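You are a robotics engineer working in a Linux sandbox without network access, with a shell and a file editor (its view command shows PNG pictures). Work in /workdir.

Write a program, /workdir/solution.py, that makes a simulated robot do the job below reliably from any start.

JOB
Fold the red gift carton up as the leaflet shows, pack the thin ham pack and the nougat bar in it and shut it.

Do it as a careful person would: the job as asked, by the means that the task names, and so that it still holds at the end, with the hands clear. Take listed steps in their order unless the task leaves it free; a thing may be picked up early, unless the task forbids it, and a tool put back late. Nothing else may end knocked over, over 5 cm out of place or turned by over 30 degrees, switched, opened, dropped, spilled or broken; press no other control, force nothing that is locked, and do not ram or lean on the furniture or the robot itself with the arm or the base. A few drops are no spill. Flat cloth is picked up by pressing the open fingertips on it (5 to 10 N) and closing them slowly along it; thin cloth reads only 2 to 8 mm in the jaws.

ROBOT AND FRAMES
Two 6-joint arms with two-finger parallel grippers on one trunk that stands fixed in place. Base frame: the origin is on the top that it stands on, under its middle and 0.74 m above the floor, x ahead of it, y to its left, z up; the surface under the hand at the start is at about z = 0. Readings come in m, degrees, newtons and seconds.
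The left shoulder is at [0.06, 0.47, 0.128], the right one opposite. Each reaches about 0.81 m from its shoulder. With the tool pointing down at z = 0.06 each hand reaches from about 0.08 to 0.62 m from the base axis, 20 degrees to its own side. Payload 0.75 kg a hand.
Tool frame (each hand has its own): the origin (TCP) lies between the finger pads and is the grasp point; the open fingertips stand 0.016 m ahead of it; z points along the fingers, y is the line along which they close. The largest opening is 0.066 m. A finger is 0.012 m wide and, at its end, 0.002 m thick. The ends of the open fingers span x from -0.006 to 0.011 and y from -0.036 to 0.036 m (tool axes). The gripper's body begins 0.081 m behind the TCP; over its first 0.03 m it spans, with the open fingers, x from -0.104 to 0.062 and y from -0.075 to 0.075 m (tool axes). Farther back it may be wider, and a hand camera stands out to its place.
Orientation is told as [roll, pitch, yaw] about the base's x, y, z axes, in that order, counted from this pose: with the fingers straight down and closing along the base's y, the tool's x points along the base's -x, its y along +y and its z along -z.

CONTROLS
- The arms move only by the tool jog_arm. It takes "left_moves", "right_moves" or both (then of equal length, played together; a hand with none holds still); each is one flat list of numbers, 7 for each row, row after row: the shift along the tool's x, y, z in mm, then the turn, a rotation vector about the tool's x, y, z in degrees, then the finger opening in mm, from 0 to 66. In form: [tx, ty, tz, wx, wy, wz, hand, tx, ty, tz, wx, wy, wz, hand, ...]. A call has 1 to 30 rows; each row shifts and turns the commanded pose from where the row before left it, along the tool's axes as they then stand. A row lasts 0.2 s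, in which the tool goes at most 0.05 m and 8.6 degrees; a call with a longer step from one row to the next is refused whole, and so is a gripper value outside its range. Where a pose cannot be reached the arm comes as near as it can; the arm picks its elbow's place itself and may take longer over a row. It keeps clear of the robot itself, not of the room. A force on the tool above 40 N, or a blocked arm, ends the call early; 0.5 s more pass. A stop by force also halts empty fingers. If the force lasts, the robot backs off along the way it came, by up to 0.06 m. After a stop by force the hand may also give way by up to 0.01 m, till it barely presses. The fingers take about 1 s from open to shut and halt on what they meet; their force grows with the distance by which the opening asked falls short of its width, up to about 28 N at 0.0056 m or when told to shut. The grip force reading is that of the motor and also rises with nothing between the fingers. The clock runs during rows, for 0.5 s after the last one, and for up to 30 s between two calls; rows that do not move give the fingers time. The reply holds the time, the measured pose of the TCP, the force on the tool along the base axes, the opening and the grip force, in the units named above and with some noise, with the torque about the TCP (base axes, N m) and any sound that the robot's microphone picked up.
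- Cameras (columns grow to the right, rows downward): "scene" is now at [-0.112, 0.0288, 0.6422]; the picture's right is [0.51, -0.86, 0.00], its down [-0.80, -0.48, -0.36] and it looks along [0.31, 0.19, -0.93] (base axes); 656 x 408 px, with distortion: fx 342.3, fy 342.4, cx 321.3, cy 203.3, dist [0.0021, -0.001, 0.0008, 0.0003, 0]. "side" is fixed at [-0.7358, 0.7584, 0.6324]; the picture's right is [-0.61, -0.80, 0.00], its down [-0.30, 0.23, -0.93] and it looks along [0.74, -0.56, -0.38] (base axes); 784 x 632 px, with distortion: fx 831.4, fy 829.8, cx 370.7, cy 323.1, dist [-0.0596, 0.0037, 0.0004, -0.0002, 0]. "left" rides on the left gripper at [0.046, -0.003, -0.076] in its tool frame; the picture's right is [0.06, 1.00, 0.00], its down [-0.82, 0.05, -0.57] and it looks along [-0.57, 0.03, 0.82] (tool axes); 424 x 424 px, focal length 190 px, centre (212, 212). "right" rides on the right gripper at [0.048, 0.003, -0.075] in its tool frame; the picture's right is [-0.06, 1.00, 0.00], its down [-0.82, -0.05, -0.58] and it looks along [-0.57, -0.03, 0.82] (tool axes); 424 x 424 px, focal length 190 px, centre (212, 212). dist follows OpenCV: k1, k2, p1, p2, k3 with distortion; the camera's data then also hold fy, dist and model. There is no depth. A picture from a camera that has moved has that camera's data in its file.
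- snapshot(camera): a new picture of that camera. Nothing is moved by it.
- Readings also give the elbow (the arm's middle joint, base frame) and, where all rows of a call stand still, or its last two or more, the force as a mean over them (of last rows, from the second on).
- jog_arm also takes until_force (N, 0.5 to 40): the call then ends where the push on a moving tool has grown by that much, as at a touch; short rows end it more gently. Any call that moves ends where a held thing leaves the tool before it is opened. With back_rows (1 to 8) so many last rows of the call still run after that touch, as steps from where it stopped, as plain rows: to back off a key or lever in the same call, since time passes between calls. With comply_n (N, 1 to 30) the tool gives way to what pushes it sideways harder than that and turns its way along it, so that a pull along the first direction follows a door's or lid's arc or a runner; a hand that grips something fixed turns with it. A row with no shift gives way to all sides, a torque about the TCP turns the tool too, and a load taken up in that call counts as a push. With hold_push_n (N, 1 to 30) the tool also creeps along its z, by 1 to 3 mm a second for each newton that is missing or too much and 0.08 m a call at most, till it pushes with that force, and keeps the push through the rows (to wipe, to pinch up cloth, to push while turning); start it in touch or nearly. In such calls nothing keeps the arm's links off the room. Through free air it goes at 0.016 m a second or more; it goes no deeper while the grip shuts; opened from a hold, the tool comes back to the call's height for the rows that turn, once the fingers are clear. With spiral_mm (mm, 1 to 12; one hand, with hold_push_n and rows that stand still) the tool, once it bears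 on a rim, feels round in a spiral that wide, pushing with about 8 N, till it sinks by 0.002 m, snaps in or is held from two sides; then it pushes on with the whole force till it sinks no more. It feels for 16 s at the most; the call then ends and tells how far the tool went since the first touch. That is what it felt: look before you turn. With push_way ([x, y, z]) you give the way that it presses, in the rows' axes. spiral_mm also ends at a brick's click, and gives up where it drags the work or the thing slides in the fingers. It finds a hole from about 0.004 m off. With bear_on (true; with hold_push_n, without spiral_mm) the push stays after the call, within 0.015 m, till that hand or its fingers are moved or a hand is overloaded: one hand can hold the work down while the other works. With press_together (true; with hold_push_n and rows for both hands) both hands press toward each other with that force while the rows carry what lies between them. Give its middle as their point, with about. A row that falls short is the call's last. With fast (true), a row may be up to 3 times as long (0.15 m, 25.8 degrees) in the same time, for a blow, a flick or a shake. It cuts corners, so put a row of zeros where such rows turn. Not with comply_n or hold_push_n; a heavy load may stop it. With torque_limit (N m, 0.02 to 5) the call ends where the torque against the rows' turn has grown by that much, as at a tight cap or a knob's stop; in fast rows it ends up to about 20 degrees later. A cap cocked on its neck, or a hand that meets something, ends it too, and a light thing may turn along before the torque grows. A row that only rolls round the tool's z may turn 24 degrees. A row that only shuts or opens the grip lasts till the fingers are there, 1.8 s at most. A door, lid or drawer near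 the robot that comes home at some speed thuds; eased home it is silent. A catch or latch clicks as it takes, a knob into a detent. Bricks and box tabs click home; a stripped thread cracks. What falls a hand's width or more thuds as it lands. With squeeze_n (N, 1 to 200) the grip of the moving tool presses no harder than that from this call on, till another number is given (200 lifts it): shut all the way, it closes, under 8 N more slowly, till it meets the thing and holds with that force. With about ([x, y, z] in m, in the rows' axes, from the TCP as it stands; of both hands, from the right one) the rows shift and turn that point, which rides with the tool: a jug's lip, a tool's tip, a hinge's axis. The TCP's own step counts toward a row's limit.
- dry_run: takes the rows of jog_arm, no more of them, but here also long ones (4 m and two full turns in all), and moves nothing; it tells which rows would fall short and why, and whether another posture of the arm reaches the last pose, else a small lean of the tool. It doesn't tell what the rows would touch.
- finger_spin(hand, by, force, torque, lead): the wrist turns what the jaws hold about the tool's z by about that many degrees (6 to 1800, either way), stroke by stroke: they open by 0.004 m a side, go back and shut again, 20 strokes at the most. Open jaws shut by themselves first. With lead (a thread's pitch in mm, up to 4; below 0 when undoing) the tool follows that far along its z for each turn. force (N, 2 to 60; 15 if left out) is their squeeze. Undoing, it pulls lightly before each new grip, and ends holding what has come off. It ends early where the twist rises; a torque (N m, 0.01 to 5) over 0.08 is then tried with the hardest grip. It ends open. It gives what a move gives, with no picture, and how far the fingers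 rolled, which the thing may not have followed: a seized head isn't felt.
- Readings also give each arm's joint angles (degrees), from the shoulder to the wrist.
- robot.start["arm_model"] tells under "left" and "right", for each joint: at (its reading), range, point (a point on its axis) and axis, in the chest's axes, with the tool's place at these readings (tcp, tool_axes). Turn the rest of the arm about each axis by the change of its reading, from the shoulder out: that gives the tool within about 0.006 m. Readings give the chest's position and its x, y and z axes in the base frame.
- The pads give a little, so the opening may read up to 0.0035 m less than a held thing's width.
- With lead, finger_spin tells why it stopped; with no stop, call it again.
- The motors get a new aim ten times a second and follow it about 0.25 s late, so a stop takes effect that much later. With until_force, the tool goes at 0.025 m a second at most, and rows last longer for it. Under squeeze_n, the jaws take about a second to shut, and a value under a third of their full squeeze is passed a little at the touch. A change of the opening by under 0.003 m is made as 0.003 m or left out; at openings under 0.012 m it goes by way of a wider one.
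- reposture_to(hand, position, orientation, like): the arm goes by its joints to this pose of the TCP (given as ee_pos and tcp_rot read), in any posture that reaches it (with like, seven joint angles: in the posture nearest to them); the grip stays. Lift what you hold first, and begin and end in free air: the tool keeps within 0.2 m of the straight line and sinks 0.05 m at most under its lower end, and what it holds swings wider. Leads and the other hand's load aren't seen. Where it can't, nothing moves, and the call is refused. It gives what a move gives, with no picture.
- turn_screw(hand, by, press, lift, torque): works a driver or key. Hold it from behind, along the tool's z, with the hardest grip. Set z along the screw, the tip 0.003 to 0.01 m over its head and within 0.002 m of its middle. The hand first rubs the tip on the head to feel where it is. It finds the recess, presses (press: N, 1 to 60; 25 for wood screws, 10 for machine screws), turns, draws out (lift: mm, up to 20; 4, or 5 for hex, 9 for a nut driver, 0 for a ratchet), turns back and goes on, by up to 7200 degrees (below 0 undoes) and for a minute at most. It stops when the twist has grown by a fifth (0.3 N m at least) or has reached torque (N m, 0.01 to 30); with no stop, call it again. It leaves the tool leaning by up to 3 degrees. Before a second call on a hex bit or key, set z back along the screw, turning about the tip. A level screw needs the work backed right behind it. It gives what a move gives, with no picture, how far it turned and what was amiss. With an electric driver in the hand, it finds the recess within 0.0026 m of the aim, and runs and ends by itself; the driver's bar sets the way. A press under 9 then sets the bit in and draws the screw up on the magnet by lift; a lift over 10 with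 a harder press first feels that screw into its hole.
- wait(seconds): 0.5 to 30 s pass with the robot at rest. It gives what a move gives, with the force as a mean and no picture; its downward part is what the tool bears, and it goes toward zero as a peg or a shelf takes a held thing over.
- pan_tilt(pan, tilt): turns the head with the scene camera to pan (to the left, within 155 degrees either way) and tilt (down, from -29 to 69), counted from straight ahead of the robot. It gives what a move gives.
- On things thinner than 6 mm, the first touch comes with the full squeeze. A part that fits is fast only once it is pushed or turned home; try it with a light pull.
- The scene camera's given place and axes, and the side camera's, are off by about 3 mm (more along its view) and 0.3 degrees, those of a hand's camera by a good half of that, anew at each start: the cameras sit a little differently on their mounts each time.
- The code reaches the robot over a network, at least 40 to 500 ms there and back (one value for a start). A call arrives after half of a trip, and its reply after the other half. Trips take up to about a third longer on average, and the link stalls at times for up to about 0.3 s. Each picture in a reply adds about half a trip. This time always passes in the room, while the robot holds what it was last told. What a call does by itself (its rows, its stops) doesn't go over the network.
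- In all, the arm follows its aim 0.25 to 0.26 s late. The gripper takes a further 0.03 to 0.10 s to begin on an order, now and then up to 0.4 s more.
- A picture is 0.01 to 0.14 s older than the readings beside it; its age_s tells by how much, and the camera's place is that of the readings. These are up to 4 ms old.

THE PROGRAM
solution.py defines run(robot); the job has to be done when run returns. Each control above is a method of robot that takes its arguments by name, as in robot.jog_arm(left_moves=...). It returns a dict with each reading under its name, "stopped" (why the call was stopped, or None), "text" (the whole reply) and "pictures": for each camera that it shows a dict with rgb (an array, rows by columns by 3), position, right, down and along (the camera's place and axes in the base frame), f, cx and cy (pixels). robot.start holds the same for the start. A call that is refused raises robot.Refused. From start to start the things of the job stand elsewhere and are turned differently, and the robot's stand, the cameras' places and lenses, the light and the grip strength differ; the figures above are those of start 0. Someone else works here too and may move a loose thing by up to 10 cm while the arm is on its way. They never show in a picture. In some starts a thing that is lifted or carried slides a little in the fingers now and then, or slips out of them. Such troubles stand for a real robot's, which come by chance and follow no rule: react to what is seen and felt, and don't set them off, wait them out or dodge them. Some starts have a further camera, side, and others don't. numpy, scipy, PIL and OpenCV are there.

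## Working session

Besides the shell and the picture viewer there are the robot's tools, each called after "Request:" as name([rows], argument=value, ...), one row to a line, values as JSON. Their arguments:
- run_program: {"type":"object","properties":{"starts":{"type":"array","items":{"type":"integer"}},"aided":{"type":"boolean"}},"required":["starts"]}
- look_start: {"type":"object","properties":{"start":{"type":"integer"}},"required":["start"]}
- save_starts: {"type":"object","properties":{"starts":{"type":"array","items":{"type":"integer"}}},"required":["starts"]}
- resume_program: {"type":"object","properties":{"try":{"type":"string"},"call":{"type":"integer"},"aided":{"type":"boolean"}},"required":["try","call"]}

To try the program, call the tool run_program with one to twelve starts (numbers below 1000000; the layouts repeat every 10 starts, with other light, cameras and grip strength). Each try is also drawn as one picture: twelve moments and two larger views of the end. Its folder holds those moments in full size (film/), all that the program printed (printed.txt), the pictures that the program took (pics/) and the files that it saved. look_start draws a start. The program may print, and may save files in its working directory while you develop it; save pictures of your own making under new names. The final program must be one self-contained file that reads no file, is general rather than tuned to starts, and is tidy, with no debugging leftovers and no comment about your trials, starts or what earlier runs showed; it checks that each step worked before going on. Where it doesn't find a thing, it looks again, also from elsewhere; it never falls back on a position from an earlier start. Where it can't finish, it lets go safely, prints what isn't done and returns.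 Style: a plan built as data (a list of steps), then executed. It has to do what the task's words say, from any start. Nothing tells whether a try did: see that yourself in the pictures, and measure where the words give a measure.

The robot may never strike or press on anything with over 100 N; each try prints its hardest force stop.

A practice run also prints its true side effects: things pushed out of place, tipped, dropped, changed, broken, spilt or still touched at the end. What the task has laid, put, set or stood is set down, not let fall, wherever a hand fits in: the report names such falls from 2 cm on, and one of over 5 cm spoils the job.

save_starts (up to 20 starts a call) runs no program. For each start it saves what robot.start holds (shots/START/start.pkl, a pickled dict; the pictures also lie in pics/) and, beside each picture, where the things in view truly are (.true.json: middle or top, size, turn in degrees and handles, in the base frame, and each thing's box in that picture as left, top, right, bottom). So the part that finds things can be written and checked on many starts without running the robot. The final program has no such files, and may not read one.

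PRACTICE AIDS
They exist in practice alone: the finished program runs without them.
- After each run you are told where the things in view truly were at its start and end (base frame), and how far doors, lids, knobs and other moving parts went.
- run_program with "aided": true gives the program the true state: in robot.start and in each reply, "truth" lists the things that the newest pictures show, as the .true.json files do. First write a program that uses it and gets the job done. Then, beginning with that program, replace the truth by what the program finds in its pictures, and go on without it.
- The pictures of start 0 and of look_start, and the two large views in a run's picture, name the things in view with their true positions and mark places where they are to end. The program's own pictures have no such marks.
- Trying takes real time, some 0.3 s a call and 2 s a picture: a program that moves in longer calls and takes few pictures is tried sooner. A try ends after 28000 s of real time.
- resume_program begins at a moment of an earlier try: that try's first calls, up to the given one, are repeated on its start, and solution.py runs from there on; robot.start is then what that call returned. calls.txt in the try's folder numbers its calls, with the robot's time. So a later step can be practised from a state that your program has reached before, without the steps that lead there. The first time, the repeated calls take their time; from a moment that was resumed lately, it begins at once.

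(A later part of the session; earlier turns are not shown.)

```bash
cd /workdir && cat src/d_table.py src/f_plan.py
```

```text
# ---------------------------------------------------------------- handling the goods

GRIP_HEIGHT = 8.0
GENTLE, FIRM = 5, 200                   # the grip's squeeze
ALL_YAWS = range(0, 360, 10)
SPARE_PLACES = {LEFT: ((90, 255, 90), (280, 490, 90), (330, 560, 0), (40, 190, 90)),
                RIGHT: ((90, -255, 90), (30, -190, 90))}
GOODS_AREA = ((-60, -420, 0), (450, -420, 0), (500, 0, 0), (450, 420, 0), (450, 720, 0), (-60, 720, 0))
# Ways to take a thing that lies near an arm's base: lean, shift along the thing, and twist.
GRASPS = ((0, 0, 0), (20, 0, 0), (25, 20, 0), (30, 25, 15), (30, 25, -15), (35, 35, 25), (35, 35, -25))


def hand_for(place):
    return LEFT if place[1] > 0 else RIGHT


def goods_picture(cell, picture):
    """The picture with bare table where the carton is, and beyond where goods can lie."""
    picture, corners = copy(picture), np.array(GOODS_AREA, float)
    border = np.concatenate([np.linspace(a, b, 20) for a, b in zip(corners, np.roll(corners, -1, 0))])
    area = cv2.fillPoly(np.zeros(picture.card.shape, np.uint8), [picture.project(border).astype(np.int32)], 1)
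    hidden = cv2.dilate(silhouette(cell.shape, picture), np.ones((3, 3), np.uint8)) >= area
    picture.tones = np.where(hidden[..., None], np.median(picture.tones[picture.wood > 0], 0), picture.tones)
    return picture


def locate(cell, goods):
    """Look the table over for a thing."""
    for picture in cell.survey():
        score, place = goods.find(goods_picture(cell, picture), (200, 100, goods.size[2]), 520, ALL_YAWS, 4)
        if score > 0.58:
            cell.places[goods] = place
            return place
    raise Failed(f"the {goods.name} isn't seen")


def camera_side(hand, place):
    """The camera's side for jaws across a thing, with the gripper's long side away from the head's mast."""
    home = azimuth(SHOULDER[hand][:2] - place[:2])
    camera = home + wrap(2 * (place[2] - home)) / 2
    return camera + 180 * (np.linalg.norm(on_table((*place[:2], camera), (-100, 0, 0))) < 85)


def grasp_for(cell, hand, place, attempt):
    """The spot on the table, the tool's axes and their lean with which the hand has room to take a thing."""
    camera = camera_side(hand, place)
    margin = on_table((0, 0, azimuth(SHOULDER[hand] - place)), (6, 0, 0))
    cell.move(hand, To((*place[:2], 100), aim(camera), free=True))
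    for lean, shift, twist in GRASPS[attempt // 2:]:
        spot, axes = on_table((*place[:2], camera), (-shift, 0, 0))[:2], aim(camera + twist) @ turn(y=lean)
        if cell.has_room(hand, margin + (*spot, 0), axes):
            return spot, axes, turn(y=lean)
    raise Failed(f"the {hand} hand has no room at {place[:2].round()}")


def look_down_at(cell, hand, goods):
    """Where the hand's camera shows a thing, near where it was last seen."""
    picture = goods_picture(cell, cell.picture(hand))
    _, place = goods.find(picture, (*cell.places[goods][:2], goods.size[2]), 60, ALL_YAWS, 4)
    score, place = goods.find(picture, (*place[:2], goods.size[2]), 8, place[2] + np.arange(-8, 9, 2), 1)
    if score < 0.55:
        raise Failed(f"the {goods.name} isn't where it was")
    cell.places[goods] = place
    return place


def pick(cell, goods, attempt):
    """Take a thing up from where it was last seen. Gives the hand that has it, and that hand's lean."""
    place = cell.places[goods]
    hand = hand_for(place)
    cell.use_frame()
    cell.move(hand, To((*place[:2], 100), aim(camera_side(hand, place)), OPEN, free=True), To(seconds=0.4))
    place = look_down_at(cell, hand, goods)
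    spot, axes, lean = grasp_for(cell, hand, place, attempt)
    cell.move(hand, To((*spot, 70), axes, free=True), To((*spot, 28)), To(seconds=0.4))
    if max(apart(look_down_at(cell, hand, goods), place)) > 8:
        raise Failed(f"the {goods.name} has been moved")
    cell.move(hand, To((*spot, GRIP_HEIGHT), speed=60))
    cell.move(hand, To(gap=0, seconds=2), squeeze_n=GENTLE)
    check_grip(cell, hand, goods)
    cell.move(hand, To((*spot, 40), speed=80), carrying=True)
    return hand, lean


def check_grip(cell, hand, goods):
    if abs(cell.width(hand) - goods.size[1]) > 6:
        raise Failed(f"the {goods.name} isn't in the hand")


def let_go_of(cell, hand):
    cell.arms[hand].gap = min(OPEN, cell.width(hand) + 7)
    cell.move(hand, To(seconds=0.8), squeeze_n=FIRM)


def room_round(cell, place):
    """How far a thing at `place` is from the blank's way to the work place and from the hands at work."""
    start = place_of(cell.shape)
    outline = on_table(start, np.pad(np.concatenate(list(RIMS.values()))[:, 0], ((0, 0), (0, 1))))[:, :2]
    swept = outline + np.linspace(0, 1, 8)[:, None, None] * (TURNING_PLACE - on_table(start, PIVOT))[:2]
    to_hands = max(150 - place[0], abs(place[1]) - 400) + 30
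    return min(np.linalg.norm(swept - place[:2], axis=-1).min() - 40,
               np.linalg.norm(TURNING_PLACE[:2] - place[:2]) - 260, to_hands)


def put_aside(cell, attempt, goods):
    """Move a thing out of the way of the work, if it lies in it."""
    cell.look()
    place = locate(cell, goods)
    if room_round(cell, place) > 45:
        return
    picture = goods_picture(cell, cell.picture(SCENE))

    def merit(spot):
        bare = picture.from_above(picture.wood, (*spot[:2], 0), spot[2], (65, 35), 5).mean()
        return min(room_round(cell, spot), 50) + 200 * min(bare, 0.9)

    spot = np.array(max(SPARE_PLACES[hand_for(place)], key=merit), float)
    if apart(spot, place)[0] < 25:
        return
    hand, lean = pick(cell, goods, attempt)
    cell.move(hand, To((*spot[:2], 40), aim(camera_side(hand, spot)) @ lean, free=True), carrying=True)
    cell.move(hand, To((*spot[:2], GRIP_HEIGHT - 1), speed=50), carrying=True)
    check_grip(cell, hand, goods)
    let_go_of(cell, hand)
    cell.move(hand, To((*spot[:2], 30), speed=80))
    cell.park(hand)
    if apart(locate(cell, goods), spot)[0] > 50:
        raise Failed(f"the {goods.name} isn't where it was put")


# ---------------------------------------------------------------- sliding the blank to the work place

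SLACK = (0, 0, 0)
TURNING_PLACE = np.array([310.0, 0.0, 0.0])
PIVOT = np.array([0.0, 25.0, 0.0])
DRAG_FORCE, TABLE_FRICTION = 7, 0.45
SLIP = 1.2              # the fingertips go farther than the card


def touch_down(cell, hand, point, force, toward):
    """Set the shut fingertips on something flat, with the hand leaning toward an azimuth."""
    axes = aim(azimuth(SHOULDER[hand] - point), 15, toward)
    cell.move(hand, To((*point[:2], 45), axes, 0, free=True), To(point + (0, 0, 10)), To(point + (0, 0, 1), speed=40),
              To(push=(0, 0, -force), seconds=0.4))


def drag(cell, hand, start, end):
    """With the fingertips on the card, take it along, feeling its height anew at each stage."""
    for point in np.linspace(start, end, int(np.linalg.norm(end - start) / 60) + 2)[1:]:
        tip, _ = cell.pose(hand)
        push = on_table((0, 0, azimuth(point - tip)), (TABLE_FRICTION * DRAG_FORCE, 0, -DRAG_FORCE))
        cell.move(hand, To(tip, push=push), To((*point[:2], tip[2]), speed=45))


def lift_off(cell, hand):
    cell.move(hand, To(push=SLACK), To(cell.pose(hand)[0] + (0, 0, 30), speed=80))
    cell.park(hand)


def draw_blank(cell, pivot, goal):
    hand, way = hand_for(pivot + goal), goal - pivot
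    touch_down(cell, hand, pivot + (0, 0, CARD), DRAG_FORCE, azimuth(SHOULDER[hand] - pivot))
    drag(cell, hand, pivot, goal + way * min(SLIP - 1, 20 / np.linalg.norm(way)))
    lift_off(cell, hand)
    cell.shape = flat_blank(place_of(cell.shape) + way)


def turn_blank(cell, goal, angle):
    """Push an end flap sideways by its edge. The blank then turns about a point on its other half."""
    place, sense = place_of(cell.shape), np.sign(angle)

    def turned(side, point, angle):
        centre = on_table(place, (-side * 100, 35, 0))
        return centre + turn(z=angle) @ (on_table(place, point) - centre)

    def path_for(side):
        steps = (-3 * sense, *np.linspace(0, angle, int(abs(angle) / 8) + 2))
        return np.array([turned(side, (side * 165, -side * sense * 44, 0), step) for step in steps])

    def drawback(option):
        """A fingertip that is pushed straight away from its shoulder digs into the table."""
        hand, side = option
        path = path_for(side)
        reach = np.linalg.norm((path - SHOULDER[hand])[:, :2], axis=1)
        outward = np.diff(reach) / np.linalg.norm(np.diff(path, axis=0), axis=1)
        return (np.linalg.norm(turned(side, PIVOT, angle) - goal) + 400 * max(0, outward.max() - 0.5)
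                + 3 * max(0, reach.max() - 580) + 3 * max(0, 120 - path[:, 0].min()))

    hand, side = min(((hand, side) for hand in SIDE for side in (-1, 1)), key=drawback)
    path = path_for(side)
    touch_down(cell, hand, path[0], 3, azimuth(path[-1] - path[0]))
    height = (0, 0, cell.pose(hand)[0][2])
    cell.move(hand, *(To(point + height, push=on_table((0, 0, azimuth(point - before)), (2, 0, -2)), speed=45)
                      for before, point in zip(path, path[1:])))
    lift_off(cell, hand)
    cell.shape = flat_blank((*turned(side, (0, 0, 0), angle)[:2], place[2] + angle))


def slide_blank(cell, attempt):
    """Draw and turn the blank with the fingertips to where both hands can work on it."""
    for _ in range(16):
        place = place_of(cell.look())
        pivot, angle = on_table(place, PIVOT), wrap(WORK_PLACE[2] - place[2])
        goal = TURNING_PLACE if abs(angle) > 25 else on_table(WORK_PLACE, PIVOT)
        cell.use_frame()
        if np.linalg.norm(goal - pivot) > (55 if abs(angle) > 2.5 else 12):
            draw_blank(cell, pivot, goal)
        elif abs(angle) > 2.5:
            turn_blank(cell, goal, angle / np.ceil(abs(angle) / 30))
        else:
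            return
    raise Failed("the blank doesn't come to the work place")


# ---------------------------------------------------------------- the plan

ATTEMPTS = 4
PLAN = [
    ("find the blank", find_blank, ()),
    ("calibrate roughly", calibrate, (VIEWS[::2], 2)),
    ("put the nougat bar aside", put_aside, (NOUGAT,)),
    ("put the ham pack aside", put_aside, (HAM,)),
    ("slide the blank between the arms", slide_blank, ()),
    ("calibrate finely", calibrate, (VIEWS, 5)),
    ("crease the back wall's hinge", crease_back_hinge, (RIGHT,)),
    ("raise the front wall", raise_front_wall, (RIGHT,)),
    ("raise the back wall", raise_back_wall, (RIGHT,)),
    ("fold the right back ear in", fold_ear, (RIGHT, "back")),
    ("fold the right front ear in", fold_ear, (RIGHT, "front")),
    ("lift the right end flap", lift_end_flap, (RIGHT,)),
    ("close the right end", close_end, (RIGHT, ON_FLOOR_END)),
    ("lean the lid back", bend_lid, (LEFT, (-34, 0), (-11, 0))),
    ("fold the left back ear in", fold_ear, (LEFT, "back")),
    ("fold the left front ear in", fold_ear, (LEFT, "front")),
    ("lift the left end flap", lift_end_flap, (LEFT,)),
    ("close the left end", close_end, (LEFT, ON_END_WALL)),
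    ("fold the left wing", fold_wing, (LEFT,)),
    ("fold the right wing", fold_wing, (RIGHT,)),
    ("fold the tuck flap", bend_lid, (RIGHT, (-68, 98), (-33, 50))),
    ("pack the ham", pack, (HAM, CARD)),
    ("pack the nougat", pack, (NOUGAT, CARD + HAM.size[2])),
    ("shut the lid", shut_lid, (RIGHT,)),
]


def withdraw(cell):
    """Let go with both hands, from wherever they are, and take them clear."""
    for hand in sorted(SIDE, key=lambda hand: cell.holds[hand] is not None):
        try:
            if cell.holds[hand]:
                cell.use_carton_frame()
                release(cell, hand)
            else:
                tip, axes = cell.pose(hand)
                cell.arms[hand].gap = min(OPEN, cell.width(hand) + 10) * (cell.width(hand) > 1)
                cell.move(hand, To(push=SLACK, seconds=0.8), squeeze_n=FIRM)
                if tip[2] < 150:
                    cell.move(hand, To(tip - 60 * axes[:, 2] + (0, 0, 10), speed=80))
            cell.park(hand)
        except (Failed, cell.robot.Refused) as trouble:
            print(f"The {hand} hand didn't get clear: {trouble}.")


def carry_out(cell, name, action, arguments):
    for attempt in range(ATTEMPTS):
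        try:
            action(cell, attempt, *arguments)
            return True
        except (Failed, cell.robot.Refused) as trouble:
            print(f"Attempt {attempt + 1} to {name} failed: {trouble}.")
            withdraw(cell)
    return False


def run(robot):
    cell = Cell(robot)
    for index, step in enumerate(PLAN):
        if not carry_out(cell, *step):
            print("Not done: " + "; ".join(name for name, _, _ in PLAN[index:]) + ".")
            return
    withdraw(cell)
    print("The carton is folded, packed and shut.")
```

```bash
cd /workdir && cat src/e_fold.py
```

```text
# ---------------------------------------------------------------- holding the carton down
#
# From here on points are in the carton's frame, with +x on each hand's own side.

FRONT, BACK, OUT, IN = (0, -1, 0), (0, 1, 0), (1, 0, 0), (-1, 0, 0)


@dataclass(frozen=True, eq=False)
class Hold:
    """Shut fingertips bearing on the carton: the tool's axes, and the way from free air to the spot."""
    axes: object
    path: tuple
    inward: float = 0.0
    force: float = 24.0
    on_floor: bool = True


ON_BACK_WALL = Hold(aim(0, 42, 10), ((20, 50, 80), (-5, 70, 45), (-5, 70, 13), (-5, 70, 3)), on_floor=False)
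ON_FLOOR = Hold(aim(0, 35, 65), ((30, 10, 90), (15, 10, 55), (15, 10, 13), (15, 10, 3)))
ON_MIDDLE = Hold(aim(90, 23, -72), ((120, -50, 100), (10, -12, 75), (10, 11, 13), (10, 12, 3)), force=21)
BEFORE_LID = replace(ON_MIDDLE, path=((120, -50, 100), (25, -12, 75), (25, 19, 13), (25, 20, 3)))
ON_FLAT_END = Hold(aim(0, 35, 0), ((150, -10, 100), (136, 5, 70), (136, 5, 13), (136, 5, 3)))
ON_FLOOR_END = Hold(aim(0, 47, 0), ((110, -30, 100), (74, 0, 80), (74, 0, 13), (74, 0, 3)))
ON_END_WALL = Hold(aim(0, 62, 0), ((130, -40, 100), (75, -5, 70), (75, -5, 59)), 7)
REST = To((200, -45, 115), aim(0, 50, 0), OPEN, free=True)


def release(cell, hand):
    spot, cell.holds[hand] = cell.holds[hand], None
    if spot:
        tip, _ = cell.pose(hand)
        cell.move(hand, To(push=SLACK), To(tip + (0, 0, 12), speed=60), *(To(point) for point in spot.path[-3::-1]))


def rest(cell, hand):
    release(cell, hand)
    cell.move(hand, REST)


def hold(cell, hand, spot, attempt=0, look=True):
    """Hold the carton down with one hand, and see where that has left it."""
    if cell.holds[OTHER[hand]]:
        rest(cell, OTHER[hand])
    if cell.holds[hand] is not spot:
        release(cell, hand)
        cell.move(hand, To(spot.path[0], spot.axes, 0, free=True))
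        if look:
            cell.look()
        shift = cell.frame[hand].T @ (on_table(WORK_PLACE) - cell.origin)
        astray = look and spot is ON_MIDDLE and np.linalg.norm(shift) > 35
        if astray:
            cell.park(OTHER[hand])
        cell.holds[hand], point, force = spot, np.array(spot.path[-1], float), spot.force - 3 * (attempt % 2)
        cell.move(hand, *(To(point) for point in spot.path[1:-1]), To(point, speed=40))
        if astray:
            cell.move(hand, To(push=(0, 0, -DRAG_FORCE)))
            drag(cell, hand, point, point + shift)
        cell.move(hand, To(point + astray * shift, push=(-spot.inward, 0, -force)), To(seconds=0.4),
                  To(push=(-spot.inward, 0, 4 - force)))
    if look:
        cell.look()
        if np.linalg.norm(cell.pose(hand)[0] - spot.path[-1]) > 14:
            raise Failed("the holding hand is off its spot")


def check_fold(cell, hinge, low, high, angles, cameras=(SCENE,)):
    """See that a hinge stands between two angles; `angles` are those it may have come to."""
    angle = cell.look({hinge: angles}, cameras)[hinge]
    if not low <= angle <= high:
        cell.folds[hinge] = angle
        raise Failed(f"the {hinge} stands at {angle:.0f} degrees")


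# ---------------------------------------------------------------- the long walls
#
# Card springs back by about two fifths of its fold, so each fold is taken well past its
# angle and held there for some seconds.

def crease_back_hinge(cell, attempt, hand):
    """With the back wall held down, lift all that lies before it by the blank's front edge.

    No finger gets under flat card, so the finger pushes on the edge and lifts it by friction.
    The crease then keeps that edge off the table.
    """
    def lifted(angle, inward, upward, **pace):
        push = (0, inward * cos(angle) + upward * sin(angle), upward * cos(angle) - inward * sin(angle))
        return To((30, 43.5 - 140 * cos(angle), 1.5 + 140 * sin(angle)), jaw=FRONT, push=push, **pace)

    extra = 2 * attempt
    if not cell.folds:
        slide_blank(cell, attempt)
        cell.use_carton_frame()
    cell.move(hand, To((60, -120, 130), aim(0, 10, -90), 40, free=True))
    hold(cell, OTHER[hand], ON_BACK_WALL, attempt)
    cell.move(hand, To((30, -106, 40), jaw=FRONT), To((30, -106, 10), jaw=FRONT), To((30, -106, 0), jaw=FRONT, speed=40),
              To(push=(0, 0, -5), seconds=0.4), To((30, -96.5, 0), jaw=FRONT, push=(0, 17 + extra, -5), seconds=1))
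    cell.move(hand, To(seconds=0.6), lifted(2, 14 + extra, 0.5, seconds=0.6),
              *(lifted(angle, force + extra, up, speed=25)
                for angle, force, up in ((8, 13, 1.5), (16, 13, 2), (24, 12, 2), (31, 12, 2))))
    cell.pause(4)
    cell.move(hand, lifted(18, 3, 0, speed=60), To((30, -112, 40), jaw=FRONT, push=SLACK))
    cell.folds["back"] = 11
    check_fold(cell, "floor", 7, 25, range(0, 26, 3))


def raise_front_wall(cell, attempt, hand):
    """Put a finger under the lifted front wall, press the floor down, and fold the wall over."""
    def behind(angle, **way):
        return To((45, -43.5 - 42 * cos(angle), 1.5 + 42 * sin(angle)), jaw=FRONT, **way)

    if attempt:
        cell.move(hand, To((60, -130, 130), aim(0, 32, -90), 56, free=True))
        hold(cell, OTHER[hand], ON_BACK_WALL, attempt, look=False)
    cell.move(hand, To((45, -112, 30), aim(0, 32, -90), 56, jaw=FRONT), To((45, -112, 9), jaw=FRONT),
              To((45, -84, 8), jaw=FRONT, speed=50))
    hold(cell, OTHER[hand], ON_FLOOR, attempt, look=False)
    cell.folds["front"] = max(17, cell.folds.get("front", 0))
    cell.look()
    cell.move(hand, *(behind(angle - 3, gap=gap, push=(0, 5 * sin(angle), 5 * cos(angle)), speed=35)
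                      for angle, gap in ((30, 50), (45, 40), (60, 32), (75, 28), (90, 28), (105, 28), (120, 28),
                                         (134, 28), (148, 28))))
    cell.pause(9)
    cell.move(hand, *(behind(angle, push=SLACK, speed=70) for angle in (120, 100, 75)), To((45, -60, 90), jaw=FRONT),
              To((110, -20, 120)))
    rest(cell, hand)
    cell.folds["front"] = 85
    check_fold(cell, "front", 50, 100, range(5, 86, 10))


def raise_back_wall(cell, attempt, hand):
    """Take the lid's side edge between the jaws and swing it over, with the back wall."""
    def caged(angle, x=55, gap=34, speed=80):
        return To((x, 43.5 + 152 * cos(angle - 1), 1.5 + 152 * sin(angle - 1)),
                  aim(min(angle - 90, (angle - 90) / 4), 60, 0), gap, jaw=(0, sin(angle), -cos(angle)), speed=speed)

    holder = OTHER[hand]
    hold(cell, holder, ON_MIDDLE, attempt)
    start = cell.shape["back"] + 0.6 * cell.shape["lid"]
    cell.move(hand, replace(caged(max(start + 6, 24), 150), free=True), caged(start - 1, 110, 40), caged(start - 1, 55, 40, 60))
    if start < 40:
        cell.move(hand, *(caged(angle) for angle in range(25, 86, 10)))
        cell.pause(3)
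        cell.move(hand, *(caged(angle, speed=100) for angle in (70, 55, 42)))
        start = 42
    hold(cell, holder, ON_FLAT_END, attempt, look=False)
    cell.move(hand, *(caged(angle) for angle in np.linspace(start + 12, 154, 11)))
    cell.pause(9)
    cell.move(hand, *(caged(angle, speed=100) for angle in (135, 120, 105, 92, 82)), caged(82, 140))
    rest(cell, hand)
    cell.folds.update(back=84, lid=8)
    check_fold(cell, "back", 75, 95, range(4, 100, 8))


# ---------------------------------------------------------------- the ends

def fold_ear(cell, attempt, hand, wall):
    """Sweep an ear in and pinch it against its wall, from where it springs back to square."""
    way = 1 if wall == "front" else -1

    def at(x, depth, z, lean=54, jaw=(0, way, 0), **pace):
        return To((x, way * (depth - 43.5 - z * cos(84)), z), aim(0, lean, 0), jaw=jaw, **pace)

    hold(cell, OTHER[hand], ON_MIDDLE, attempt)
    cell.move(hand, at(150, -22, 50, gap=48, free=True), at(112, -20, 15), at(112, -6, 15, speed=60),
              at(111, 8, 15, speed=40), at(104, 21, 15, speed=40), at(92, 29, 16, speed=50))
    cell.move(hand, at(78, 29, 19, 57, gap=40, speed=50), at(66, 24, 24, 60, gap=28, seconds=0.6),
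              at(62, 17, 24, 60, gap=19, seconds=0.6), at(61, 6.5, 24, 60, None, gap=14, seconds=0.6))
    cell.pause(2.7)
    cell.move(hand, at(64, 25, 24, 60, gap=28, seconds=0.8), at(85, 25, 24, 60, gap=34, speed=60),
              at(125, 22, 24, 60, gap=44), at(175, 22, 50, 55))
    rest(cell, hand)
    cell.folds[f"{hand} {wall} ear"] = 89
    check_fold(cell, f"{hand} {wall} ear", 55, 125, range(-1, 90, 15))


def lift_end_flap(cell, attempt, hand):
    """Lift an end flap by friction on its edge, so that it keeps a gap for a finger."""
    def lifted(angle, inward, upward, radius=55, speed=30):
        push = (-inward * cos(angle) - upward * sin(angle), 0, upward * cos(angle) - inward * sin(angle))
        return To((142 + radius * cos(angle), -18, 1.5 + radius * sin(angle)), jaw=OUT, push=push, speed=speed)

    extra = 2 * attempt
    hold(cell, OTHER[hand], ON_MIDDLE, attempt)
    cell.move(hand, To((225, -18, 80), tilt(-90, 10, 0), 40, jaw=OUT, free=True), To((207, -18, 10), jaw=OUT),
              To((207, -18, 0), jaw=OUT, speed=40), To(push=(0, 0, -5), seconds=0.4),
              To((197, -18, 0), jaw=OUT, push=(-12 - extra, 0, -5), seconds=1))
    cell.move(hand, To(seconds=0.6), *(lifted(angle, force + extra, up) for angle, force, up in
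                                       ((3, 10, 0.5), (12, 9, 2), (25, 8, 2), (40, 7, 2), (52, 5, 2))))
    cell.pause(2.5)
    cell.move(hand, lifted(30, 1, 0, 57, 40), To((212, -18, 25), jaw=OUT, push=SLACK), To((260, -18, 60), jaw=OUT))
    cell.folds[f"{hand} wall top"] = 18
    check_fold(cell, f"{hand} wall top", 10, 50, range(0, 41, 6))


def close_end(cell, attempt, hand, spot):
    """Raise an outer wall, roll the inner wall over the ears, and press it till its tab clicks."""
    def outer(radius, angle, lean=None, gap=None, speed=60):
        return To((85.6 + radius * cos(angle), 0, 1.5 + radius * sin(angle)), lean and tilt(-90, *lean), gap,
                  jaw=OUT, speed=speed)

    def inner(radius, angle, jaw, lean=None, gap=None, **pace):
        return To((79 - radius * sin(angle), 0, 54.6 + radius * cos(angle)), lean and tilt(-90, *lean), gap,
                  jaw=jaw, **pace)

    hold(cell, OTHER[hand], spot, attempt)
    clicks, panels = cell.clicks, [f"{hand} {panel}" for panel in ("outer wall", "wall top", "inner wall")]
    if cell.folds.get(panels[2]):       # rolled before, and sprung half open
        cell.move(hand, To((190, 0, 70), tilt(-90, 55, 8), 62, jaw=OUT, free=True), To((160, 0, 22), jaw=OUT),
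                  outer(48, 24), outer(46, 45, (55, 10), speed=40), outer(44, 68, (45, 12), speed=40),
                  outer(40, 85, (30, 16), speed=40))
    else:
        cell.move(hand, To((235, 0, 60), tilt(-90, 34, 0), 50, jaw=OUT, free=True), To((215, 0, 25), jaw=OUT),
                  To((212, 0, 7), jaw=OUT), To((186, 0, 6), jaw=OUT, speed=40))
        cell.move(hand, outer(94, 12, speed=40), outer(88, 28), outer(88, 45, (34, 10), 40),
                  outer(88, 62, (32, 12), 34), outer(88, 80, (30, 12), 30), inner(34, 20, OUT, speed=60))
        cell.move(hand, inner(34, 50, OUT, speed=40), inner(34, 85, OUT, (25, 14), 26, speed=30),
                  inner(34, 85, OUT, gap=0, seconds=0.8))
        cell.move(hand, inner(35, 70, None, (3, 16), speed=60), inner(35, 70, IN, gap=62, seconds=1.8),
                  inner(35, 76, IN, (24, 16), speed=60))
    cell.folds.update(zip(panels, (50, 55, 36)))
    cell.move(hand, inner(35, 90, IN, (24, 16), 49, seconds=0.8))
    cell.move(hand, inner(37, 112, IN, (16, 18), 46, speed=30), inner(41, 135, IN, (8, 18), 40, speed=30),
              inner(44, 155, IN, (5, 20), 29, speed=30))
    cell.move(hand, To((82.3, 0, 13), tilt(-90, 3, 20), 0, seconds=1.6))
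    cell.move(hand, To(push=(0, 0, -8), seconds=1), To(seconds=1))
    doubled = 7 < cell.width(hand) < 12
    cell.move(hand, To(push=SLACK), To(gap=28, seconds=0.8), To((82.3, -20, 80), speed=60), To((130, -50, 100)))
    if doubled and cell.clicks == clicks:
        cell.move(hand, To((130, -40, 100), aim(0, 62, 0), 0, free=True), To((74, -5, 70)), To((74, -5, 59), speed=40),
                  To(push=(0, 0, -20), seconds=1))
        cell.move(hand, To(push=SLACK), To((76, -5, 75), speed=60), To((130, -40, 100)))
    rest(cell, hand)
    if not doubled or (cell.clicks == clicks and not attempt):
        raise Failed(f"the {hand} end hasn't clicked home")
    cell.folds.update(dict.fromkeys(panels, 90), front=88, back=88)
    check_fold(cell, panels[0], 78, 100, range(0, 91, 10))


# ---------------------------------------------------------------- the lid

def on_lid(lid, along, above=0.0):
    """(y, z) of a point on the lid, or `above` its outside, for the lid's angle from upright."""
    return np.array([44 - along * sin(lid) + above * cos(lid), 54.5 + along * cos(lid) + above * sin(lid)])


def on_tuck(lid, tuck, along, above=0.0):
    return on_lid(lid, 83.8) + on_lid(lid + tuck, along, above) - on_lid(0, 0)


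def lid_lean(cell):
    return cell.shape["back"] + cell.shape["lid"] - 90


def bend_lid(cell, attempt, hand, bent, rests):
    """Take the tuck flap by its side and hold the lid and the flap at the angles `bent`,
    from where they spring back to `rests`."""
    def at(lid, tuck, along=14, **way):
        return To((25 + 0.6 * (along - 14), *on_tuck(lid, tuck, along)), rolled(lid + tuck, 35), **way)

    def sweep(start, end):
        count = int(np.abs(np.subtract(end, start)).max() / 10) + 2
        return [at(*angles, speed=80) for angles in np.linspace(start, end, count)[1:]]

    hold(cell, OTHER[hand], ON_MIDDLE, attempt)
    start, sprung = (lid_lean(cell), cell.shape["tuck"]), np.add(rests, 0.15 * np.subtract(bent, rests))
    cell.move(hand, To((150, 10, 160)), at(*start, 70, gap=40, free=True), at(*start, speed=80), To(gap=0, seconds=1.2))
    if cell.shape["back"] < 85:     # draw the back wall up first, till its ear catches in the end wall
        cell.move(hand, *sweep(start, (22, start[1])))
        start = 22, start[1]
    cell.move(hand, *sweep(start, bent))
    cell.pause(4.7)
    cell.move(hand, *sweep(bent, sprung), To(gap=40, seconds=1), at(*sprung, 70), To((150, 20, 190)))
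    rest(cell, hand)
    cell.folds.update(lid=rests[0], tuck=rests[1])
    check_fold(cell, "lid", rests[0] - 20, rests[0] + 12, range(-53, 18, 10))
    check_fold(cell, "tuck", rests[1] - 20, rests[1] + 25, range(0, 81, 10))


def fold_wing(cell, attempt, hand):
    """Sweep a wing in and pinch it against the lid, from where it springs back to square.

    The sweep draws the lid upright, where the holding hand's body stops it.
    """
    def at(x, depth, push=SLACK, jaw=FRONT, lid=None, **pace):
        point = on_lid(lean if lid is None else lid, 43, -depth)
        return To((x, *point), rolled(lean, 68), jaw=jaw, push=turn(x=lean) @ push, **pace)

    hold(cell, OTHER[hand], BEFORE_LID, attempt)
    lean = lid_lean(cell)
    cell.move(hand, at(170, -10, gap=48, free=True), at(150, -25), at(109, -23))
    cell.move(hand, at(109, -8, speed=60), at(108, 12, (0, -4, 0), lid=2, speed=40),
              at(100, 26, (-2, -3, 0), lid=3, speed=40), at(84, 33, (-3, -1, 0), lid=2, speed=50))
    cell.move(hand, at(68, 31, (-3, 1, 0), lid=lean / 2, speed=50), at(56, 24, (-2, 2, 0), speed=50),
              at(52, 15, speed=50), at(51, 4.5, jaw=None, gap=13, seconds=0.8))
    cell.pause(4.7)
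    cell.move(hand, at(56, 22, gap=44, seconds=0.8), at(135, 22))
    rest(cell, hand)
    cell.folds[f"{hand} wing"] = 95
    check_fold(cell, f"{hand} wing", 75, 130, range(5, 96, 15))


PLAY = 11       # how far from the middle the goods may lie and leave room for the wings


def offset_of(cell, hand, goods, top, across):
    """Where along the carton the hand's camera shows a thing whose top is at that height; None if it doesn't."""
    yaws = [cell.shape["yaw"] + half + angle for half in (0, 180) for angle in range(-15, 16, 3)]
    score, place = goods.find(cell.picture(hand), cell.origin + (0, 0, top), (60, across), yaws, 1.5, SHADED_CARD)
    return cell.to_frame(hand, on_table(place), np.eye(3))[0][0] if score > 0.55 else None


def pack(cell, attempt, goods, level):
    """Lay a thing in the middle of the carton, on what lies at the height `level`."""
    def approach(lean):
        return To((130, -100, 85), aim(0) @ lean, free=True), To((20, -50, 85), rolled(5, 0) @ lean), To((0, -3, 85))

    def leave():
        cell.move(hand, To((20, -50, 95)), To((150, -90, 110)))
        cell.park(hand)

    def lay_down():
        check_grip(cell, hand, goods)
        tip, _ = cell.pose(hand)
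        slid = offset_of(cell, hand, goods, tip[2] + goods.size[2] - GRIP_HEIGHT, 10) or 0
        cell.move(hand, To((-slid, 1, 60)), To((-slid, 2, level + GRIP_HEIGHT + 2), speed=40), carrying=True)
        let_go_of(cell, hand)
        cell.move(hand, To((-slid, 0, 70), speed=80), To((0, -3, 95), rolled(5, 0), speed=80))

    for hand in SIDE:
        release(cell, hand)
        cell.park(hand)
    cell.look()
    hand, offset = hand_for(cell.places[goods]), None
    if attempt:
        cell.move(hand, To(gap=45), *approach(turn()))
        offset = offset_of(cell, hand, goods, level + goods.size[2], 24)
        if offset is None:
            leave()
    if offset is None:
        locate(cell, goods)
        hand, lean = pick(cell, goods, attempt)
        cell.look()
        cell.move(hand, To((160, -130, 45), aim(0) @ lean, free=True), *approach(lean), carrying=True)
        lay_down()
    elif abs(offset) > PLAY:
        raised = (52 - level) / 2 * (abs(offset) > 20)      # one end lies on a wall
        cell.move(hand, To((offset / 2, 1, 70), gap=54), To((offset / 2, 1, level + raised + GRIP_HEIGHT), speed=40))
        cell.move(hand, To(gap=0, seconds=2), squeeze_n=GENTLE)
        cell.move(hand, To((0, -3, 85), speed=50), carrying=True)
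        lay_down()
    offset = offset_of(cell, hand, goods, level + goods.size[2], 24)
    leave()
    if offset is None or abs(offset) > PLAY:
        raise Failed(f"the {goods.name} isn't seen in the middle of the carton")


def shut_lid(cell, attempt, hand):
    """Push the lid over, bend the tuck flap in between the jaws, guide it behind the front wall, and press."""
    def closing(lid, force, radial=0.0):
        return 0, radial * sin(lid) - force * cos(lid), -force * sin(lid) - radial * cos(lid)

    def behind(lid, roll, out, gap, force=2.5, **pace):
        point = on_lid(lid, 61, 2 + 6 * sin(out) * abs(sin(lid - roll))) if lid > 0 else on_lid(lid, 83.8) + (4, -23)
        return To((20, *point), rolled(roll, out), gap, closing(lid, force), BACK, **pace)

    def caged(lid, tuck, force, radial, seconds=0.8):
        rear, fore = on_lid(lid, 60, 1.5), on_tuck(lid, tuck, 26, 1.5)
        roll = azimuth(rear - fore)
        middle = (rear + fore) / 2 + 1.5 * np.array([-sin(roll), cos(roll)])
        return To((20, *middle), rolled(roll, 15), np.linalg.norm(rear - fore), closing(lid, force, radial), seconds=seconds)

    holder = OTHER[hand]
    rest(cell, holder)
    hold(cell, holder, ON_END_WALL, attempt)
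    cell.move(hand, To((150, 40, 200), rolled(-25, 40), 0, free=True), To((70, 120, 170)), To((20, 112, 102), speed=80))
    cell.move(hand, *(behind(lid, min(-27, -0.85 * lid), 31.6 - 0.3 * lid, 0, speed=60) for lid in range(-28, 53, 10)))
    cell.move(hand, behind(52, -46, 15, 50, seconds=1.6))
    cell.move(hand, caged(50, 60, 2.5, 0, 1.4))
    cell.move(hand, caged(48, 80, 2.3, 3), caged(48, 100, 2.3, 4.5), caged(49, 118, 2.3, 5))
    cell.move(hand, caged(58, 118, 2.5, 5), caged(68, 116, 2.5, 4.5))
    cell.move(hand, behind(70, 20, 15, 48, 3, seconds=1), behind(72, -12, 15, 48, 3, seconds=1))
    rest(cell, holder)
    cell.move(hand, behind(80, -12, 15, 48, 4, speed=40), behind(90, -12, 15, 48, 5, speed=40),
              To(push=(0, 0, -8), seconds=0.6))
    cell.pause(6)
    cell.move(hand, To(push=SLACK), To(cell.pose(hand)[0] + (0, 0, 25), speed=80), To((150, -30, 130)))
    rest(cell, hand)
    cell.pause(4)
    cell.folds.update(lid=91, tuck=89)
    check_fold(cell, "lid", 82, 100, range(1, 92, 10))
```

```bash
cd /workdir && cat dv.py dev.sh sm.sh lg.sh; timeout 500 python geo.py -q 2>&1 | tail -40
```

```text
# ================= DEV AIDS
import builtins, pickle, sys, base64, time, traceback
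_LOG=open('log.txt','w')
def print(*a,**k): builtins.print(*a,file=_LOG,flush=True)
np.set_printoptions(precision=1,suppress=True,linewidth=200)
SHORT={'front':'F','back':'B','lid':'lid','tuck':'tuck'}; TRUE={'front wall':'F','back wall':'B','lid':'lid','tuck flap':'tuck'}
for s_ in ('left','right'):
    for n_,k_ in (('front ear','fe'),('back ear','be'),('outer wall','o'),('wall top','t'),('inner wall','i'),('wing','w')):
        SHORT[s_+' '+n_]=TRUE[s_+' '+n_.replace('wing','lid wing')]=s_[0].upper()+k_
CFG=dict(stop=99,watch=(),cams=('scene',),state=None,calls=0)
class Proxy:
    def __init__(s,robot): s.r=robot; s.start=robot.start; s.Refused=robot.Refused; s.calls=CFG['calls']; s.T={}; s.ang={}; s.t=robot.start.get('time_s',0); s.place=None; s.snaps=0; s.take(robot.start)
    def take(s,r):
        for t in r.get('truth') or []: s.T[t['name'].replace('red gift carton ','')]=t
        s.t=r.get('time_s',s.t)
    def __getattr__(s,name):
        def call(**k):
            s.calls+=1; s.snaps+=name=='snapshot'; r=getattr(s.r,name)(**k); s.take(r)
            x=[l for l in r['text'].split('\n') if l and not l.startswith(('left_','right_','chest','head','time_s')) and 'joints allow' not in l and 'stops so' not in l] if name not in ('snapshot','dry_run') else []
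            if name=='dry_run' and 'fall short' in r['text']: print('      dry',r['text'][:230].replace('\n',' '))
            if x: print('      !!',s.t,name,where(),*x,'| stopped' if r.get('stopped') else '')
            return r
        return call
    def where(s,name):
        t=s.T.get(name); return None if t is None else np.array([t['centre'][0]*1000,t['centre'][1]*1000,t['yaw']])
    def news(s):
        o=''
        for n,k in TRUE.items():
            if n in s.T and abs(s.T[n]['now']-s.ang.get(k,0))>1.5: s.ang[k]=s.T[n]['now']; o+=f' {k}={s.ang[k]:.0f}'
        pl=s.where('red gift carton')
        if pl is not None:
            if s.place is None or np.abs(rel(pl,s.place)).max()>1.5:
                if s.place is not None: o+=f' moved{rel(pl,s.place)}'
                s.place=pl
            if s.T['red gift carton']['tilt']>1.5: o+=f" tilt={s.T['red gift carton']['tilt']}"
        return o
def rel(a,b): return np.r_[turn(z=-b[2])[:2,:2]@(a-b)[:2],wrap(a[2]-b[2])]
def where(n=2):
    f=sys._getframe(1); o=[]
    while f and len(o)<n:
        if f.f_code.co_name not in ('call','move','where','_look','_move','_fit','look','pause','carry_out','run','<genexpr>','<listcomp>','<dictcomp>','_find','_check','_picture'): o.append(f'{f.f_code.co_name}:{f.f_lineno}')
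        if f.f_code.co_name=='carry_out': break
        f=f.f_back
    return '<'.join(o)
_o=dict(look=Cell.look,move=Rig.move,fit=fit,find=Goods.find); DEV=dict(step=0,fit=None,cell=None)
def _fit(*a,**k): r=_o['fit'](*a,**k); DEV['fit']=r[1:]; return r
def _look(s,loose=None,*a,**k):
    R=s.robot
    try: sh=_o['look'](s,loose,*a,**k)
    except Failed: print(f'   look[{R.t} c{R.calls}] {where()} FAILED fit={DEV["fit"]}',R.news()); raise
    pl=R.where('red gift carton'); e=f'err{rel(place_of(sh),pl)}' if pl is not None else f'at{place_of(sh)}'
    print(f'   look[{R.t} c{R.calls}] {where()} {e} n{DEV["fit"][0]}/{DEV["fit"][1]:.2f}',*(f'~{SHORT.get(k,k)}:{sh[k]:.0f}' for k in dict.fromkeys(['back','lid',*(loose or {})]) if abs(sh[k])>3 or k in (loose or {})),R.news())
    return sh
def _move(s,hand,*ways,**k):
    n=CFG.get('split')
    if n and DEV['step'] in CFG['watch'] and len(ways)>n and where(1).split(':')[0] not in ('hold','release','rest','park'):
        for i in range(0,len(ways),n): _move(s,hand,*ways[i:i+n],**k)
        return
    _o['move'](s,hand,*ways,**k); R=s.robot; tg=s.to_frame(hand,*forward(hand,s.arms[hand].q))[0]; o=''
    if DEV['step'] in CFG['watch'] and where(1).split(':')[0] not in ('release','rest','park','withdraw'):
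        for c in CFG['cams']: R.snapshot(camera=hand if c=='hand' else c)
        o=R.news()
    a=s.arms[hand]; TRK.append((hand,DEV['step'],where(1),a.q-a.offset,a.read_joints(s.reading),a.lag.copy(),a.push.copy(),np.array(s.reading[hand+'_wrist_force']))); pickle.dump(TRK,open('trk.pkl','wb'))
    h=OTHER[hand]
    if s.holds[h]: o+=f" |H e{(s.pose(h)[0]-s.to_frame(h,*forward(h,s.arms[h].q))[0]).round()} F{np.linalg.norm(s.reading[h+'_wrist_force']):.0f}"
    print(f"      mv[{R.t} c{R.calls}] {where()} {hand[0]} to{tg.round()} e{s.pose(hand)[0]-tg} F{(s.frame[hand].T@np.array(s.reading[hand+'_wrist_force'])).round()} w{s.width(hand):.1f}",o)
def _find(s,picture,middle,reach,*a):
    score,place=_o['find'](s,picture,middle,reach,*a); R=DEV['cell'].robot; t=R.where({'ham pack':'thin ham pack'}.get(s.name,s.name))
    print(f'   find[c{R.calls}] {where(1)} {s.name} r{reach} {score:.2f} at{place}',f'err{rel(place,t)}' if t is not None and place is not None else ''); return score,place
_o['picture']=Cell.picture; _o['check']=check_fold; PICS=[]; TRK=[]
def _picture(s,camera):
    p=_o['picture'](s,camera); R=s.robot; R.news_ang={k:R.T[n]['now'] for n,k in TRUE.items() if n in R.T}
    PICS.append(dict(n=R.snaps,cam=camera,step=DEV['step'],where=where(3),position=p.position,axes=p.axes,joints=getattr(p,'joints',None),shape=s.shape,folds=dict(s.folds),true=R.news_ang,place=R.where('red gift carton'),call=R.calls)); pickle.dump(PICS,open('pics.pkl','wb')); return p
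def _check(cell,*a,**k):
    if CFG.get('hands'): [cell.picture(h) for h in SIDE if not cell.holds[h]]
    return _o['check'](cell,*a,**k)
Cell.picture=_picture; check_fold=_check
Cell.look=_look; Rig.move=_move; fit=_fit; Goods.find=_find
_HOLDS={k:v for k,v in globals().items() if isinstance(v,Hold)}
def _dump(c):
    d=dict(vars(c)); d.pop('robot'); d['arms']={h:dict(vars(a)) for h,a in c.arms.items()}; d['reading']={k:v for k,v in c.reading.items() if k not in ('pictures','truth','arm_model')}
    d['holds']={h:next((k for k,v in _HOLDS.items() if v is s),None) for h,s in c.holds.items()}; d['places']={g.name:p for g,p in c.places.items()}
    return pickle.dumps(d)
def _load(robot,blob):
    d=pickle.loads(blob); c=Cell.__new__(Cell); vars(c).update(d); c.robot=robot; c.arms={}
    for h,v in d['arms'].items(): c.arms[h]=Arm.__new__(Arm); vars(c.arms[h]).update(v)
    c.holds={h:_HOLDS.get(k) for h,k in d['holds'].items()}; c.places={g:d['places'][g.name] for g in (HAM,NOUGAT) if g.name in d['places']}
    return c
def run(robot):
    R=Proxy(robot); first=0; states={}; t0=time.process_time()
    if CFG['state']: name,blob=CFG['state']; cell=_load(R,base64.b64decode(blob)); first=[s[0] for s in PLAN].index(name)
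    else: cell=Cell(R)
    DEV['cell']=cell; globals()['ATTEMPTS']=CFG.get('attempts',ATTEMPTS)
    try:
        for i,step in enumerate(PLAN):
            if i<first: continue
            states[i]=(step[0],R.calls,_dump(cell)); pickle.dump(states,open('states.pkl','wb')); DEV['step']=i
            if i>CFG['stop']: print('STOP'); return
            print(f'{i} {step[0]} [{R.t} c{R.calls} cpu{time.process_time()-t0:.0f}]')
            if 'hook' in CFG: CFG['hook'](cell,i)
            if not carry_out(cell,*step): print('NOT DONE from',step[0]); builtins.print('NOT DONE',step[0]); return
            if step[1] is calibrate: print('   off',*(a.offset for a in cell.arms.values()),*cell.camera_errors.values())
        withdraw(cell); R.snapshot(camera='scene'); R.news(); print('DONE',R.t,{k:round(v) for k,v in R.ang.items()})
    except Exception: print('CRASH',traceback.format_exc()); builtins.print('CRASH')
#!/bin/bash
# ./dev.sh ["stop=5,watch=(7,)"] [RUN STEP] : build solution.py with the dev aids (and a resume state)
cd /workdir; cat src/*.py dv.py > solution.py; echo "CFG.update($1)" >> solution.py
[ -f extra.py ] && cat extra.py >> solution.py
[ -n "$2" ] && python - "$2" "$3" <<'PY'
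import sys,glob,pickle,base64
d=glob.glob(f'runs/{sys.argv[1]}')or glob.glob(f'runs/{sys.argv[1]}*'); assert len(d)==1,d
name,calls,blob=pickle.load(open(d[0]+'/states.pkl','rb'))[int(sys.argv[2])]
open('solution.py','a').write(f"CFG.update(state=({name!r},{base64.b64encode(blob)!r}),calls={calls})\n"); print('resume',d[0][5:],'call',calls,name)
PY
python -c "compile(open('solution.py').read(),'s','exec')"
#!/bin/bash
# compact summary of runs: ./sm.sh 046 047
for r in "$@"; do for d in /workdir/runs/$r*; do echo "== ${d##*/}"; grep -E "^Attempt|^DONE|^NOT DONE|^CRASH|^STOP|Error|^The |FAILED|!!" $d/log.txt | grep -v "heard: click *$" | cut -c1-${W:-170}; done; done
#!/bin/bash
# ./lg.sh RUN FROM [TO] [mv] : log of steps FROM..TO, compact
d=$(ls -d /workdir/runs/$1* | head -1); to=${3:-$2}
awk -v a=$2 -v b=$to -v mv=${4:-0} '/^[0-9]+ /{s=$1} s>=a&&s<=b&&(mv||$1!~/^mv/)' $d/log.txt | sed -E 's/^ +//; s/\[ +/[/g; s/ +\]/]/g; s/ +/ /g; s/(look|mv)\[([0-9]+)\.[0-9] c([0-9]+)\]/\1 c\3/; s/<[a-z_]+:[0-9]+//; s/([0-9])\. /\1 /g; s/([0-9])\.\]/\1]/g; s/^mv //; s/; the commanded.*//' | cut -c1-${W:-170}
([], 641, 198, array([87.3, 20.2, 23.9, 45.1, 10.4, 11.1]))
```

```bash
cd /workdir && ./dev.sh "hands=1"
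```

```text
(no output)
```

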